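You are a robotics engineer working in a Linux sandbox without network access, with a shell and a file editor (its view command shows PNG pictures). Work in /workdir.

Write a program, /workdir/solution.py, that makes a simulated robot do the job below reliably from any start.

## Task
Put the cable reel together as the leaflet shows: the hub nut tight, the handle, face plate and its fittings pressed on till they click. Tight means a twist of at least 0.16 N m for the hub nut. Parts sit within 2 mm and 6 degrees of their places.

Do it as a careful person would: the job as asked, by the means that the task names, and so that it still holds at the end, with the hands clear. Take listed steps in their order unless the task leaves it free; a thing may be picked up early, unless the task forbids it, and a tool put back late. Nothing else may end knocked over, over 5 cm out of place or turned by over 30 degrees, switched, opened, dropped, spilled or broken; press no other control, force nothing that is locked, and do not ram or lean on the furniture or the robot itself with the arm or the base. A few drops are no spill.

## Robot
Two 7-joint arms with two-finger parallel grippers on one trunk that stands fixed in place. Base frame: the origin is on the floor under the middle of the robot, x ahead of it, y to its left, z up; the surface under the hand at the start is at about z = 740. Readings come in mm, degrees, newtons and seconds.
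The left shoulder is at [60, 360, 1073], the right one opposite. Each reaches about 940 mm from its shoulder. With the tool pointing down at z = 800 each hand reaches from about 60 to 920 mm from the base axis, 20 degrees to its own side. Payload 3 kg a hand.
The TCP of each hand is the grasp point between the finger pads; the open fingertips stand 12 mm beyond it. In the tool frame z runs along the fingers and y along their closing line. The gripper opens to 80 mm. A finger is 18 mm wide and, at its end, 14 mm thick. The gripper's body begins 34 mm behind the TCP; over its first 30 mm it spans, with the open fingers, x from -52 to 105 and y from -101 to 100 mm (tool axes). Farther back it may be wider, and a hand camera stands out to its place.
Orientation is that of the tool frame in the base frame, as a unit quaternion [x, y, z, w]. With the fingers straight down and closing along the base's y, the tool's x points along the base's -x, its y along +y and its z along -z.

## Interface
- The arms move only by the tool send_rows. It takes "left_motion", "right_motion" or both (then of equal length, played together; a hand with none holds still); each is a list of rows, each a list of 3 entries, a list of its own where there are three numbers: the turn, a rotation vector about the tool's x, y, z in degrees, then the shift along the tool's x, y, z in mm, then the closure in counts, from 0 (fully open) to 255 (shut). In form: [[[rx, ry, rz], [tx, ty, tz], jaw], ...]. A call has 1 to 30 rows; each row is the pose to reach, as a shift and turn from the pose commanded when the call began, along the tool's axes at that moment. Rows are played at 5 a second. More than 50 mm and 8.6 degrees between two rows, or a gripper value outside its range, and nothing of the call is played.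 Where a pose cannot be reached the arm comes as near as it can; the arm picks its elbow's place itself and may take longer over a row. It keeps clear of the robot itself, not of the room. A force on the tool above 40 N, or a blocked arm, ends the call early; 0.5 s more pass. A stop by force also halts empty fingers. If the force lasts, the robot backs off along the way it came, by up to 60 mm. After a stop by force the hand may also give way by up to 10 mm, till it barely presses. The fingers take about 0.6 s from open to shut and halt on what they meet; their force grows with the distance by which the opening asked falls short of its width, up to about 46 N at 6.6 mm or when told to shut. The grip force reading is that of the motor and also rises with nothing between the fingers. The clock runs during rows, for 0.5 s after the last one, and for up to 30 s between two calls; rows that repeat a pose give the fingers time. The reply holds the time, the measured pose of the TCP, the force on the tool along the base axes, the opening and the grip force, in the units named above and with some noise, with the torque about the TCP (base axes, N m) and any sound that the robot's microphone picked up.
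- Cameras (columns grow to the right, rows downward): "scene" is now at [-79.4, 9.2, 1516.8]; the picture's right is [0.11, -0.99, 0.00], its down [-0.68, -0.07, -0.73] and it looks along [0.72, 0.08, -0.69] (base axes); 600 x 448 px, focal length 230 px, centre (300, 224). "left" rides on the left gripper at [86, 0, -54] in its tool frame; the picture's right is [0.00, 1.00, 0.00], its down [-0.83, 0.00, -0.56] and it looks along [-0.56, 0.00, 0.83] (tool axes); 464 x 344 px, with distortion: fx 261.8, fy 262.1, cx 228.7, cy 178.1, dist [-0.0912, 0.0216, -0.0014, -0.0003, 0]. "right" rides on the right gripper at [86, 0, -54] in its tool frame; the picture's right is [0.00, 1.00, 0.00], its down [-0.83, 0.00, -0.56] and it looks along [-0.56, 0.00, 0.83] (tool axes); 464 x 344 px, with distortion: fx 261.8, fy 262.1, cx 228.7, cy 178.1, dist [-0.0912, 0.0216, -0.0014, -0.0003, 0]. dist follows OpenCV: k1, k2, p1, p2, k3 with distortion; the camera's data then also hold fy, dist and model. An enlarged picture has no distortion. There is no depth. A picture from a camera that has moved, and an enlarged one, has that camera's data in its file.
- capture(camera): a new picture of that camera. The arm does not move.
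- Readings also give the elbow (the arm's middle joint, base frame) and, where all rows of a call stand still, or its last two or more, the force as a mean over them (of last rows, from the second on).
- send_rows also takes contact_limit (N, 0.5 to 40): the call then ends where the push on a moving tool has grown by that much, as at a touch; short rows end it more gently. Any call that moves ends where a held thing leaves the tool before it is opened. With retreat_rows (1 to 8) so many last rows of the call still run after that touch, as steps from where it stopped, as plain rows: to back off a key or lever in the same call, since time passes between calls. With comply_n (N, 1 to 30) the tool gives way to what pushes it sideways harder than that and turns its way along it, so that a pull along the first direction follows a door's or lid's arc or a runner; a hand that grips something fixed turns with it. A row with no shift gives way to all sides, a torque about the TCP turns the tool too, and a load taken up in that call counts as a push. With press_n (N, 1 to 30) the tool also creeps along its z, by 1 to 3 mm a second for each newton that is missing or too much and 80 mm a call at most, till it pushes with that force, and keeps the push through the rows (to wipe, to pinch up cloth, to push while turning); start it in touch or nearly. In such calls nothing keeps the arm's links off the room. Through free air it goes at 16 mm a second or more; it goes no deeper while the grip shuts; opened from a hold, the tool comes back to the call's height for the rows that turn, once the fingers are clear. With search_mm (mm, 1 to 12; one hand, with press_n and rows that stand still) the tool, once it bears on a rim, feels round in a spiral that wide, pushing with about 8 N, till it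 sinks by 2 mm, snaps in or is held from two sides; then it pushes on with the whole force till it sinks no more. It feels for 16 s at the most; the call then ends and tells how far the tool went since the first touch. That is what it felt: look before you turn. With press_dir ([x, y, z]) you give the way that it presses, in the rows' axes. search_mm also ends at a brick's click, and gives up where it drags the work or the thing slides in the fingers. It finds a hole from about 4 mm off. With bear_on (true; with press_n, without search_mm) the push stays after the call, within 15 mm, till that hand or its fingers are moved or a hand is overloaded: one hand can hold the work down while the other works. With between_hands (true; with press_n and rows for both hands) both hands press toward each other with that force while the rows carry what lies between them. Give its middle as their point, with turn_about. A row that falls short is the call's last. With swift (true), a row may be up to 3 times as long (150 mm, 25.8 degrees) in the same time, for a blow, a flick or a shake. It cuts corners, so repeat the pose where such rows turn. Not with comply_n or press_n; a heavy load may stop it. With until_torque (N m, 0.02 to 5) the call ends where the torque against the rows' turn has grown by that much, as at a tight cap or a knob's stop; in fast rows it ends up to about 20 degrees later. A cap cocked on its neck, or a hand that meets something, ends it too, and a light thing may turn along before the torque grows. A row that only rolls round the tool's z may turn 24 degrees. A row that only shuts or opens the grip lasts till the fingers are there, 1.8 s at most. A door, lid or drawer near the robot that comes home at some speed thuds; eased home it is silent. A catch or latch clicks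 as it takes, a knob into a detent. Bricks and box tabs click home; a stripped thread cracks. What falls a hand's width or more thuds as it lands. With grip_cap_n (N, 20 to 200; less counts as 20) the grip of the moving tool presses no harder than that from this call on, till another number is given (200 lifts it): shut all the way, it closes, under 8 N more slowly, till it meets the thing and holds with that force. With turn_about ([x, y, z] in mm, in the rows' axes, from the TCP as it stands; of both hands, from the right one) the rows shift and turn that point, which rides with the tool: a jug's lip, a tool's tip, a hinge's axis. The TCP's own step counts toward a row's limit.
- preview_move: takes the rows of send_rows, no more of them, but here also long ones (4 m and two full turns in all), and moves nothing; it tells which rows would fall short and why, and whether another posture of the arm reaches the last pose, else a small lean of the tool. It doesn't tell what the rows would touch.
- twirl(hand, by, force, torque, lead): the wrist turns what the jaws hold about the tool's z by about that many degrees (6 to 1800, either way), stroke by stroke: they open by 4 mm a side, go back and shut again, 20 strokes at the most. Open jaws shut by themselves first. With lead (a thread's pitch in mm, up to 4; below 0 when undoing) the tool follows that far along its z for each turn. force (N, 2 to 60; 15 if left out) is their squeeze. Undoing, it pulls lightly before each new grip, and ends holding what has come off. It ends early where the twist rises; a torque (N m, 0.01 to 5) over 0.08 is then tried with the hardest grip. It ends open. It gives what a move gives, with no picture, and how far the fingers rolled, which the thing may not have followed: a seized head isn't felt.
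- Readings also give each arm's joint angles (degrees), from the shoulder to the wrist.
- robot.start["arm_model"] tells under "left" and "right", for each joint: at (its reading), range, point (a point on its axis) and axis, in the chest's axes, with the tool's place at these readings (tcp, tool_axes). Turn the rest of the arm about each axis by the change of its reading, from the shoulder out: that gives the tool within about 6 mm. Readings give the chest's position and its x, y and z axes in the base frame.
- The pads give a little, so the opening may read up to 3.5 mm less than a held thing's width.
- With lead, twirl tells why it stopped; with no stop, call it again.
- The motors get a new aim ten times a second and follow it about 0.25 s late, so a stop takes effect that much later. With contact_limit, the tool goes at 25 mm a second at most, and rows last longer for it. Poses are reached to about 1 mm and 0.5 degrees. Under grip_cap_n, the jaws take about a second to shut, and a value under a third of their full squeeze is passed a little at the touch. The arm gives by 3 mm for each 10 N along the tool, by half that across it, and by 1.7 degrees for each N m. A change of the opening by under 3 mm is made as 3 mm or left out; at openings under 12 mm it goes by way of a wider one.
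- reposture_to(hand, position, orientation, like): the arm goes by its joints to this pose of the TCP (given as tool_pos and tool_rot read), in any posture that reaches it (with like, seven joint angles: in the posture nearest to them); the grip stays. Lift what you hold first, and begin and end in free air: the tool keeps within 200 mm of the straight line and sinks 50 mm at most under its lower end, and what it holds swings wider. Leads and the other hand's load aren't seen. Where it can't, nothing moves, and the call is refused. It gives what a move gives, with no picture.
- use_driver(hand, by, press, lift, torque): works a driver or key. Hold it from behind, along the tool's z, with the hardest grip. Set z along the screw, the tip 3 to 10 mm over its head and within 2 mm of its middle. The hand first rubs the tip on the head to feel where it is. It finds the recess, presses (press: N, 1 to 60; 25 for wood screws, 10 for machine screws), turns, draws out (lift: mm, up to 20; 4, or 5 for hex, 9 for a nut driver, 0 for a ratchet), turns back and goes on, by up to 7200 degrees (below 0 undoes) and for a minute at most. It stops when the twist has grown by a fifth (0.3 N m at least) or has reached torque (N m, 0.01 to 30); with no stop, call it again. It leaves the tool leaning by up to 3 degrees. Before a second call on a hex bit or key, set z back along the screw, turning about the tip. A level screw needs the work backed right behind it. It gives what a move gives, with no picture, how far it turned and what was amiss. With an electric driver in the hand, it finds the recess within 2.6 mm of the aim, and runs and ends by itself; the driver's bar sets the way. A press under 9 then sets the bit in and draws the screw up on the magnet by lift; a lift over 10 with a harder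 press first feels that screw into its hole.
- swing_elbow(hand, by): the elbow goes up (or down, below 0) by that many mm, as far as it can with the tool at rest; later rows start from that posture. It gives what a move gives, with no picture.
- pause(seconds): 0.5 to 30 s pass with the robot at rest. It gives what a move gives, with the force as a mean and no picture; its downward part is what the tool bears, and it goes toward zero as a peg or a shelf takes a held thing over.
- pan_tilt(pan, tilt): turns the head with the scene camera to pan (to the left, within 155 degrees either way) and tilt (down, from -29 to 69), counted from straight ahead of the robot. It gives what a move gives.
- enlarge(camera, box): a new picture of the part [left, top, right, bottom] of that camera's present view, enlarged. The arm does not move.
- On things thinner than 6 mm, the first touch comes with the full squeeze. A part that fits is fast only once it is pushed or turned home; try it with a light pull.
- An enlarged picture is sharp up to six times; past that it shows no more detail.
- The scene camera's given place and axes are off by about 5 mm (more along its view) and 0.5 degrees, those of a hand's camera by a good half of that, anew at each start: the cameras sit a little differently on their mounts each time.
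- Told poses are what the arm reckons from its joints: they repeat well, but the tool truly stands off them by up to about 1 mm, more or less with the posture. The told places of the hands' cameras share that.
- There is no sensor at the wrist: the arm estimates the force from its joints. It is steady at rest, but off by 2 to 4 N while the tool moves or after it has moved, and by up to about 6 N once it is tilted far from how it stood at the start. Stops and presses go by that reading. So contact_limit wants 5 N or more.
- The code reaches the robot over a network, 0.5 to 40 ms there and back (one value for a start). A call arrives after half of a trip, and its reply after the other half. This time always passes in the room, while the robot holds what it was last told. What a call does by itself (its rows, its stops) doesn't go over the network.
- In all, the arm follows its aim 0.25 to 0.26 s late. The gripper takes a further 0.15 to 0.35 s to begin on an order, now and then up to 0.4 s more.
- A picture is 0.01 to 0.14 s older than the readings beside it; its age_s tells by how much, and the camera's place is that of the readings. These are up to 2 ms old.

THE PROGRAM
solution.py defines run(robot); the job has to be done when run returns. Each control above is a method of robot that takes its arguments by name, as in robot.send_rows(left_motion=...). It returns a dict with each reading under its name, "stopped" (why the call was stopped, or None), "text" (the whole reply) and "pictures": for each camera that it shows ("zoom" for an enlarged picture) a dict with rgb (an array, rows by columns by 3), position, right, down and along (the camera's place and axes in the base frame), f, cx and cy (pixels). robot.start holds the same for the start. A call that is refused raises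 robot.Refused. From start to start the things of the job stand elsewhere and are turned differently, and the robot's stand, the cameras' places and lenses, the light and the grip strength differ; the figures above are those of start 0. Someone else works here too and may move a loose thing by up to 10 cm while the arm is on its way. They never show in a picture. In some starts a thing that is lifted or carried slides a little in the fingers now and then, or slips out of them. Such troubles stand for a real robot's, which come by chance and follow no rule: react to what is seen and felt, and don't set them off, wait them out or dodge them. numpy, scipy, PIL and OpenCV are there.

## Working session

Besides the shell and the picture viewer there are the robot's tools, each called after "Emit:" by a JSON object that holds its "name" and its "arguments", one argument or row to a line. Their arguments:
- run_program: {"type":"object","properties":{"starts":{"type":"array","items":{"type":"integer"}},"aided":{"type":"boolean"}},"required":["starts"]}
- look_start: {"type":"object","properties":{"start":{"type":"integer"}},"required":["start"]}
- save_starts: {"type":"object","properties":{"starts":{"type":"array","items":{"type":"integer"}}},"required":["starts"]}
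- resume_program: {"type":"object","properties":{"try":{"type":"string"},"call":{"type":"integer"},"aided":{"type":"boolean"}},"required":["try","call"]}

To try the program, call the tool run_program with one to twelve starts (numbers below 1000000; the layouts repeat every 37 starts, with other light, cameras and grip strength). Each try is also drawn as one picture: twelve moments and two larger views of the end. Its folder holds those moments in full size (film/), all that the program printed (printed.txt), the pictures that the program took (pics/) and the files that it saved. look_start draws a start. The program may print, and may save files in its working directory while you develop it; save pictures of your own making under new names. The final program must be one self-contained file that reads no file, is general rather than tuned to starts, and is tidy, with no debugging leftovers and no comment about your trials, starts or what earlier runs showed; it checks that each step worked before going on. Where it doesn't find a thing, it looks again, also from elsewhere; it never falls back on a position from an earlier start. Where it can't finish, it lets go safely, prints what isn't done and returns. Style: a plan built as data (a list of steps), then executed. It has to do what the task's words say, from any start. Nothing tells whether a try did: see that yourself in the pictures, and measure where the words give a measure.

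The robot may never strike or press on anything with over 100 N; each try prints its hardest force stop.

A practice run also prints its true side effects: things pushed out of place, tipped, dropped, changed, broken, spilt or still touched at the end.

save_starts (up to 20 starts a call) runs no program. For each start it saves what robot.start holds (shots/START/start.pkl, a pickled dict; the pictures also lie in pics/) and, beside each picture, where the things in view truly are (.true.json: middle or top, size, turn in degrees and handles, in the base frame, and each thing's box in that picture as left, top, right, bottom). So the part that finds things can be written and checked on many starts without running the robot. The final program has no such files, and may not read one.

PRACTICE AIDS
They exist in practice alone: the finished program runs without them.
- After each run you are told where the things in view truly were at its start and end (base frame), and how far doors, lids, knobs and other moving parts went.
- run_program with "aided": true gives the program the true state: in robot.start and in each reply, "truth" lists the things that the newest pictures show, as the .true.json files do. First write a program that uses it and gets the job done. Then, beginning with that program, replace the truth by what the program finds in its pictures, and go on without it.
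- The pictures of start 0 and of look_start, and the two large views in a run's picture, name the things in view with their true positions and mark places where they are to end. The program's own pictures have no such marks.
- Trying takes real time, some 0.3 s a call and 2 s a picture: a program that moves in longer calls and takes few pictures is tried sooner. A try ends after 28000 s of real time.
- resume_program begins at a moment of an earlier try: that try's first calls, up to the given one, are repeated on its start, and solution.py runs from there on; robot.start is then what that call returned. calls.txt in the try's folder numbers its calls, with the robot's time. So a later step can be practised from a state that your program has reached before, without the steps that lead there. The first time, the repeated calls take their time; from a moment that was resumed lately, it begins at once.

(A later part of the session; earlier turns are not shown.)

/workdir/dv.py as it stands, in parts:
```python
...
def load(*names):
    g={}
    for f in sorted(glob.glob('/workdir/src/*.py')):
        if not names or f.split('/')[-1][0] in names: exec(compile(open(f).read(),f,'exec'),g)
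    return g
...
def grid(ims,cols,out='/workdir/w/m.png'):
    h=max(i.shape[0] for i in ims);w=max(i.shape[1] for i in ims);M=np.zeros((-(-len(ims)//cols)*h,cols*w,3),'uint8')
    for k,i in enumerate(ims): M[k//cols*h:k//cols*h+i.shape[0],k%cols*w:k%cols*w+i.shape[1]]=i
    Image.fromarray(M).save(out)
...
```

View /workdir/start0/pics/000_scene.png

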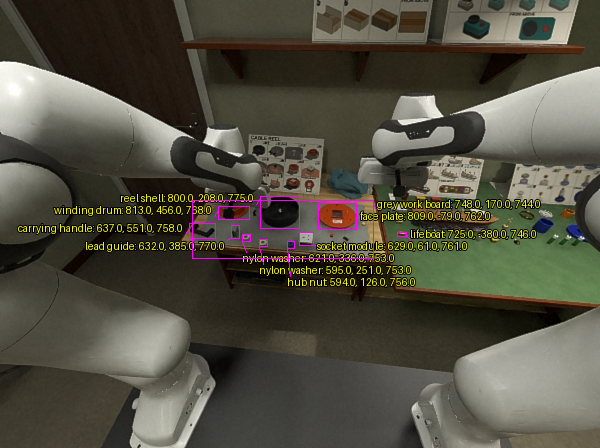

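```bash
cd /workdir && cat > w/t.py <<'EOF'
import sys; sys.path.insert(0,'/workdir')
import pickle,glob,numpy as np,cv2,dv
fs=sorted(glob.glob('runs/01[78]_start*/survey.pkl'))
print(fs)
d=pickle.load(open('runs/018_start12/survey.pkl','rb'))
for t in d['truth']: print(t)
ims=[]
for f in ['runs/018_start12/survey.pkl','runs/017_start0/survey.pkl']:
    d=pickle.load(open(f,'rb'))
    ims+= [cv2.resize(d['scene'][0]['rgb'],(464,344),interpolation=cv2.INTER_AREA), d['views'][0][0]['rgb'], d['views'][7][0]['rgb']]
    print([ (v[0]['rgb'].shape, round(v[0]['f']),round(v[0]['cx']),round(v[0]['cy'])) for v in d['views'][:7]], d['scene'][0]['rgb'].shape)
dv.grid([(255*(i/255.)**.7).astype('uint8') for i in ims],3)
EOF
python w/t.py
```

```text
['runs/017_start0/survey.pkl', 'runs/017_start1/survey.pkl', 'runs/017_start2/survey.pkl', 'runs/017_start3/survey.pkl', 'runs/017_start4/survey.pkl', 'runs/017_start5/survey.pkl', 'runs/017_start6/survey.pkl', 'runs/017_start7/survey.pkl', 'runs/017_start8/survey.pkl', 'runs/017_start9/survey.pkl', 'runs/018_start10/survey.pkl', 'runs/018_start12/survey.pkl', 'runs/018_start13/survey.pkl', 'runs/018_start15/survey.pkl', 'runs/018_start17/survey.pkl', 'runs/018_start19/survey.pkl', 'runs/018_start8/survey.pkl']
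{'name': 'reel shell', 'centre': [601.0, 120.0, 775.0], 'size': [188.0, 207.0, 53.0], 'yaw': -90.0, 'tilt': 0, 'foot_top_z': [749.0, 802.0]}
{'name': 'lead guide', 'centre': [383.0, 341.0, 770.0], 'size': [17.0, 38.0, 43.0], 'yaw': -78.0, 'tilt': 0, 'foot_top_z': [749.0, 792.0]}
{'name': 'nylon washer', 'centre': [366.0, 493.0, 752.0], 'size': [36.0, 36.0, 8.0], 'yaw': -82.0, 'tilt': 28, 'foot_top_z': [738.0, 765.0]}
{'name': 'nylon washer', 'centre': [382.0, 158.0, 753.0], 'size': [36.0, 36.0, 8.0], 'yaw': -109.0, 'tilt': 0, 'foot_top_z': [749.0, 757.0]}
{'name': 'winding drum', 'centre': [607.0, 441.0, 768.0], 'size': [156.0, 156.0, 38.0], 'yaw': -15.0, 'tilt': 0, 'foot_top_z': [749.0, 786.0]}
{'name': 'carrying handle', 'centre': [407.0, 431.0, 758.0], 'size': [106.0, 50.0, 18.0], 'yaw': -3.0, 'tilt': 0, 'foot_top_z': [749.0, 767.0]}
{'name': 'hub nut', 'centre': [394.0, -140.0, 756.0], 'size': [32.0, 30.0, 15.0], 'yaw': -174.0, 'tilt': 0, 'foot_top_z': [749.0, 764.0]}
{'name': 'face plate', 'centre': [623.0, -124.0, 762.0], 'size': [188.0, 188.0, 27.0], 'yaw': -118.0, 'tilt': 0, 'foot_top_z': [749.0, 776.0]}
{'name': 'socket module', 'centre': [430.0, -45.0, 761.0], 'size': [59.0, 59.0, 25.0], 'yaw': -90.0, 'tilt': 0, 'foot_top_z': [749.0, 774.0]}
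{'name': 'reset cap', 'centre': [465.0, -130.0, 754.0], 'size': [16.0, 16.0, 11.0], 'yaw': -90.0, 'tilt': 0, 'foot_top_z': [749.0, 760.0]}
{'name': 'pilot lens', 'centre': [465.0, -185.0, 754.0], 'size': [16.0, 16.0, 11.0], 'yaw': -90.0, 'tilt': 0, 'foot_top_z': [749.0, 760.0]}
{'name': 'winding peg', 'centre': [478.0, -298.0, 747.0], 'size': [14.0, 14.0, 24.0], 'yaw': 50.0, 'tilt': 90, 'foot_top_z': [740.0, 754.0]}
{'name': 'winding peg', 'centre': [396.0, -303.0, 747.0], 'size': [14.0, 14.0, 24.0], 'yaw': 143.0, 'tilt': 90, 'foot_top_z': [740.0, 754.0]}
{'name': 'grey work board', 'centre': [550.0, 120.0, 744.0], 'size': [800.0, 360.0, 9.0], 'yaw': -90.0, 'tilt': 0, 'foot_top_z': [740.0, 749.0]}
{'name': 'lifeboat', 'centre': [525.0, -430.0, 746.0], 'size': [36.0, 13.0, 13.0], 'yaw': -90.0, 'tilt': 0, 'foot_top_z': [740.0, 753.0]}
{'name': 'cabin block', 'centre': [625.0, -435.0, 747.0], 'size': [30.0, 46.0, 15.0], 'yaw': -90.0, 'tilt': 0, 'foot_top_z': [740.0, 755.0]}
{'name': 'winding peg', 'centre': [359.0, -204.0, 747.0], 'size': [14.0, 14.0, 24.0], 'yaw': -175.0, 'tilt': 90, 'foot_top_z': [738.0, 755.0]}
{'name': 'lifeboat', 'centre': [525.0, -500.0, 746.0], 'size': [36.0, 13.0, 13.0], 'yaw': -90.0, 'tilt': 0, 'foot_top_z': [740.0, 753.0]}
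{'name': 'radar mast', 'centre': [525.0, -570.0, 758.0], 'size': [16.0, 24.0, 36.0], 'yaw': -90.0, 'tilt': 0, 'foot_top_z': [740.0, 776.0]}
[((348, 464, 3), 239, 228, 179), ((348, 464, 3), 480, 458, 357), ((348, 464, 3), 486, 458, 137), ((348, 464, 3), 496, 225, 358), ((348, 464, 3), 506, 225, 137), ((348, 464, 3), 477, -6, 356), ((348, 464, 3), 482, -6, 137)] (448, 600, 3)
[((348, 464, 3), 239, 228, 179), ((348, 464, 3), 480, 458, 357), ((348, 464, 3), 486, 458, 137), ((348, 464, 3), 496, 225, 358), ((348, 464, 3), 506, 225, 137), ((348, 464, 3), 477, -6, 356), ((348, 464, 3), 482, -6, 137)] (448, 600, 3)
```

View /workdir/w/m.png

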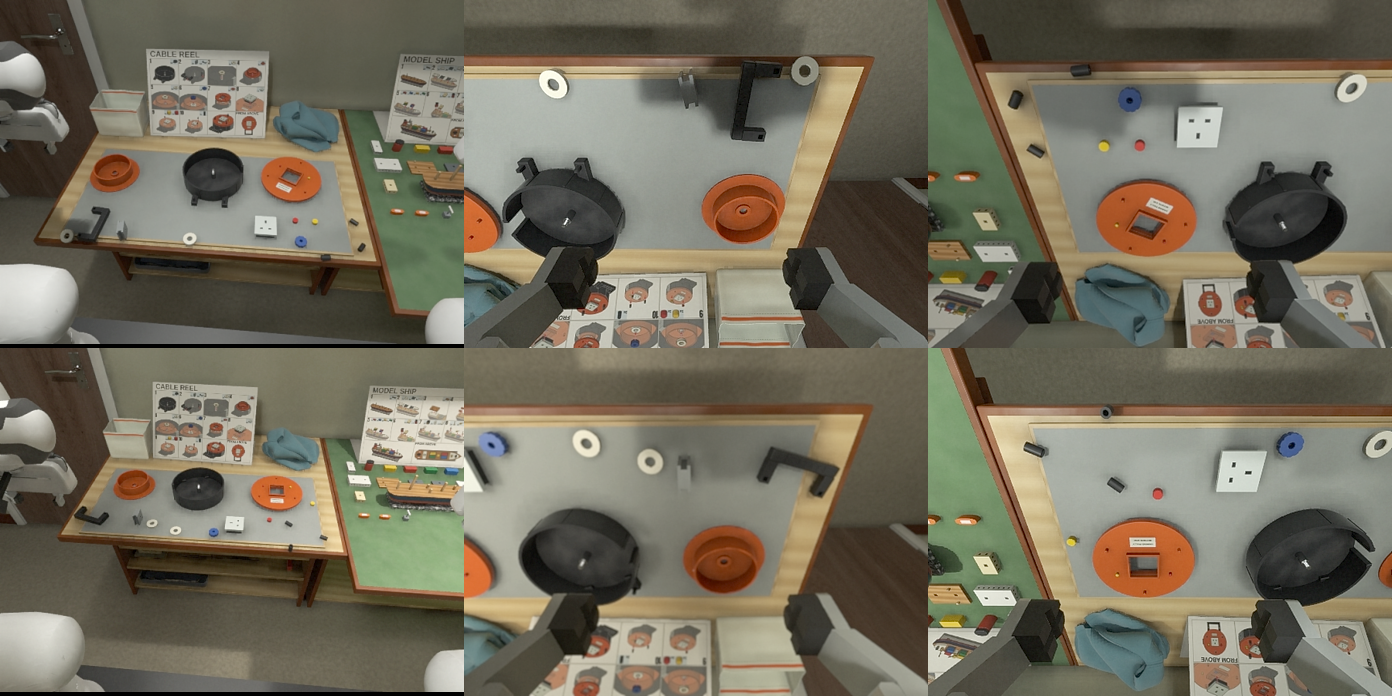

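```bash
cd /workdir && cat exp/e2.py exp/e3.py exp/e4.py; cat > w/t.py <<'EOF'
import sys; sys.path.insert(0,'/workdir')
import pickle,glob,numpy as np,cv2,dv
ims=[]
for f in sorted(glob.glob('runs/017_start*/survey.pkl')):
    d=pickle.load(open(f,'rb')); n=[t for t in d['truth'] if 'nut' in t['name']][0]; print(f,n['tilt'],len(d['close']))
    if n['tilt']>5 or len(ims)<3: ims+=[c[0]['rgb'] for c in d['close']]
dv.grid([cv2.resize((255*(i/255.)**.6).astype('uint8'),None,fx=.7,fy=.7) for i in ims[:9]],3)
EOF
python w/t.py
```

```text
def run(robot):
    link,L,R=hands(robot); R.move(tool_pose((420,-480,1050)))
    reel=shift(616,31,749.5+26)@rot_z(-81)@shift(*-SHELL.middle); L.move(tool_pose((600,31,950))); reel=see(L,SHELL,reel,name='shell'); print(reel.tolist())
    P=shift(445,363,749.5+8.5)@rot_z(28)@shift(*-HANDLE.middle)
    I=pick(L,HANDLE,P,tool_pose((0,-17.15,14),0),15.7,'carrying handle')
    reel=assemble(L,HANDLE,I,reel,shift(0,-122.4,15.8),15,'handle',over=0,off=(1.5,1),search=True)
    L.open_to(35); L.move(shift(z=60)@L.aim,speed=80)
    poke(L,reel@tool_pose((0,-107,32.8+12),90),76)
    see(L,HANDLE,reel@shift(0,-122.4,15.8),(1,1,3,2,2,1),name='handle_on',blockers=[(SHELL,reel)])
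    P=shift(416,223,749.5+21)@rot_z(126-180)@shift(*-GUIDE.middle)
    I=pick(L,GUIDE,P,tool_pose((0,0,38),90),17,'lead guide')
    reel=assemble(L,GUIDE,I,reel,shift(90,0,8)@rot_z(180),44,'guide',over=12,fmax=30,search=True,off=(1,1))
    L.open_to(35); L.move(shift(z=60)@L.aim,speed=80); see(L,GUIDE,reel@shift(90,0,8),(1,1,3,2,2,1),name='guide_on',blockers=[(SHELL,reel)])
    print(reel.tolist())
    I=pick(L,WASHER,shift(407,165,749.5),tool_pose((0,0,13.2),0),36,'nylon washer',slack=(5,5,.3,.1,.1,.01),inslack=(1,1,1,1,1,.01))
    reel=assemble(L,WASHER,I,reel,shift(0,0,8)@rot_z(81),23,'washer',over=3,fmax=10,search=True,off=(0,0))
    L.open_to(50); L.move(shift(z=60)@L.aim,speed=80); see(L,WASHER,reel@shift(0,0,8),(1,1,3,2,2,.01),name='washer_on',blockers=[(SHELL,reel)])
    I=pick(L,DRUM,shift(660,262,749.5),tool_pose((0,56,32),0),4,'winding drum',slack=(5,5,.3,.1,.1,.01),inslack=(1,1,1,1,1,.01),extra=20)
    reel=assemble(L,DRUM,I,reel,shift(0,0,16)@rot_z(81),15,'drum',over=6,fmax=15,search=True,off=(0,0),lookup=70)
    L.open_to(24); L.move(shift(z=60)@L.aim,speed=80); see(L,DRUM,reel@shift(0,0,16),(1,1,3,2,2,.01),name='drum_on',blockers=[(SHELL,reel)])
    I=pick(L,WASHER,shift(415,100,749.5),tool_pose((0,0,13.2),0),36,'nylon washer',slack=(5,5,.3,.1,.1,.01),inslack=(1,1,1,1,1,.01))
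    reel=assemble(L,WASHER,I,reel,shift(0,0,24)@rot_z(81),7,'washer',over=3,fmax=10,search=True,off=(0,0),extra=[(DRUM,reel@shift(0,0,16))])
    L.open_to(50); L.move(shift(z=60)@L.aim,speed=80); see(L,WASHER,reel@shift(0,0,24),(1,1,3,2,2,.01),name='washer_on',blockers=[(SHELL,reel)])
    print(reel.tolist()); L.move(tool_pose((420,480,1050)))
def run(robot):
    link,L,R=hands(robot); print([k for k in robot.start])
    reel=levelled(np.array([[0.161,0.98695,0,625.85],[-0.98695,0.161,0,34.2],[0,0,1,749.8],[0,0,0,1]])); reel=trued(reel)
    P=shift(364,-6,753)@rot_y(-44)@shift(0,0,-7); vs=[]
    R.open_to(46)
    for T in (tool_pose((364,-6,850),0,0),P@tool_pose((0,0,90),0,0)):
        R.move(T); vs.append(shot(R,place(P,NUT.creases[:,:3]),6))
    f=fit(NUT,P,vs,[4,4,4,5,5,5],3); f=fit(NUT,f.pose,vs,[4,4,4,5,5,5],.8); print(f.score,place(f.pose,(0,0,7)),f.pose[:3,2]); P=f.pose
    for k,v in enumerate(vs): drawv(v,[(NUT,P)],f'nut{k}'); pickle.dump((v.rgb,v.f,v.centre,v.pose,P),open(f'nut{k}.pkl','wb'))
    P=moved_to(swung(UP,P[:3,2]),P[:3,3]); T=P@tool_pose((0,0,14.5)); R.move(T@shift(z=-20),speed=80); R.move(T,speed=40); print(R.force,R.reading('joint angles')); R.open_to(0); print(R.gap,R.force)
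    I=inverse(R.pose)@P; R.move(shift(-10,0,40)@R.aim,speed=60); I=inverse(R.pose)@see(R,NUT,R.pose@I,(1,1,1,2,2,.01),1.5,name='in'); print(I)
    I=inverse(R.pose)@see(R,NUT,R.pose@I,(1,1,1,2,2,.01),1.5,name='in')
    seat=shift(0,0,33)@rot_z(81)
    reel=assemble(R,NUT,I,reel,seat,12.2,'nut',over=2,fmax=10,search=False,extra=[(DRUM,reel@shift(0,0,17)),(WASHER,reel@shift(0,0,25.5))])
    print(reel.tolist(),I.tolist())
    for k in range(3):
        r=link.call('twirl',hand='right',by=360,force=20,lead=1.25,torque=0.25); print(r['text'].split('\n')[-3:],R.pose[:3,3],R.gap,R.force,R.reading('moment'),split_turn(R.pose))
def run(robot):
    link=Link(robot); R=Hand(link,'right'); R.jaw=int(255*(1-46/80))
    T=tool_pose((626,31.8,798.5),-40); R.move(T,speed=30); R.open_to(0); R.rest(); m0=R.reading('moment'); print(R.gap,R.force,m0)
    for k in range(16):
        s=R.play([R.aim@rot_z(3),R.aim@rot_z(6),R.aim@rot_z(6)],press_n=20); print(round(split_turn(R.pose)[1],1),R.pose[:3,3],R.force,R.reading('moment')-m0,snd(R),R.gap)
        if k in (2,5,10): print([ (t['name'],t['yaw']) for t in robot.capture(camera='right')['truth'] if t['name'] in('hub nut','reel shell')])
runs/017_start0/survey.pkl 0 3
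runs/017_start1/survey.pkl 44 0
runs/017_start2/survey.pkl 0 3
runs/017_start3/survey.pkl 0 3
runs/017_start4/survey.pkl 0 3
runs/017_start5/survey.pkl 44 0
runs/017_start6/survey.pkl 40 0
runs/017_start7/survey.pkl 0 3
runs/017_start8/survey.pkl 0 3
runs/017_start9/survey.pkl 0 3
```

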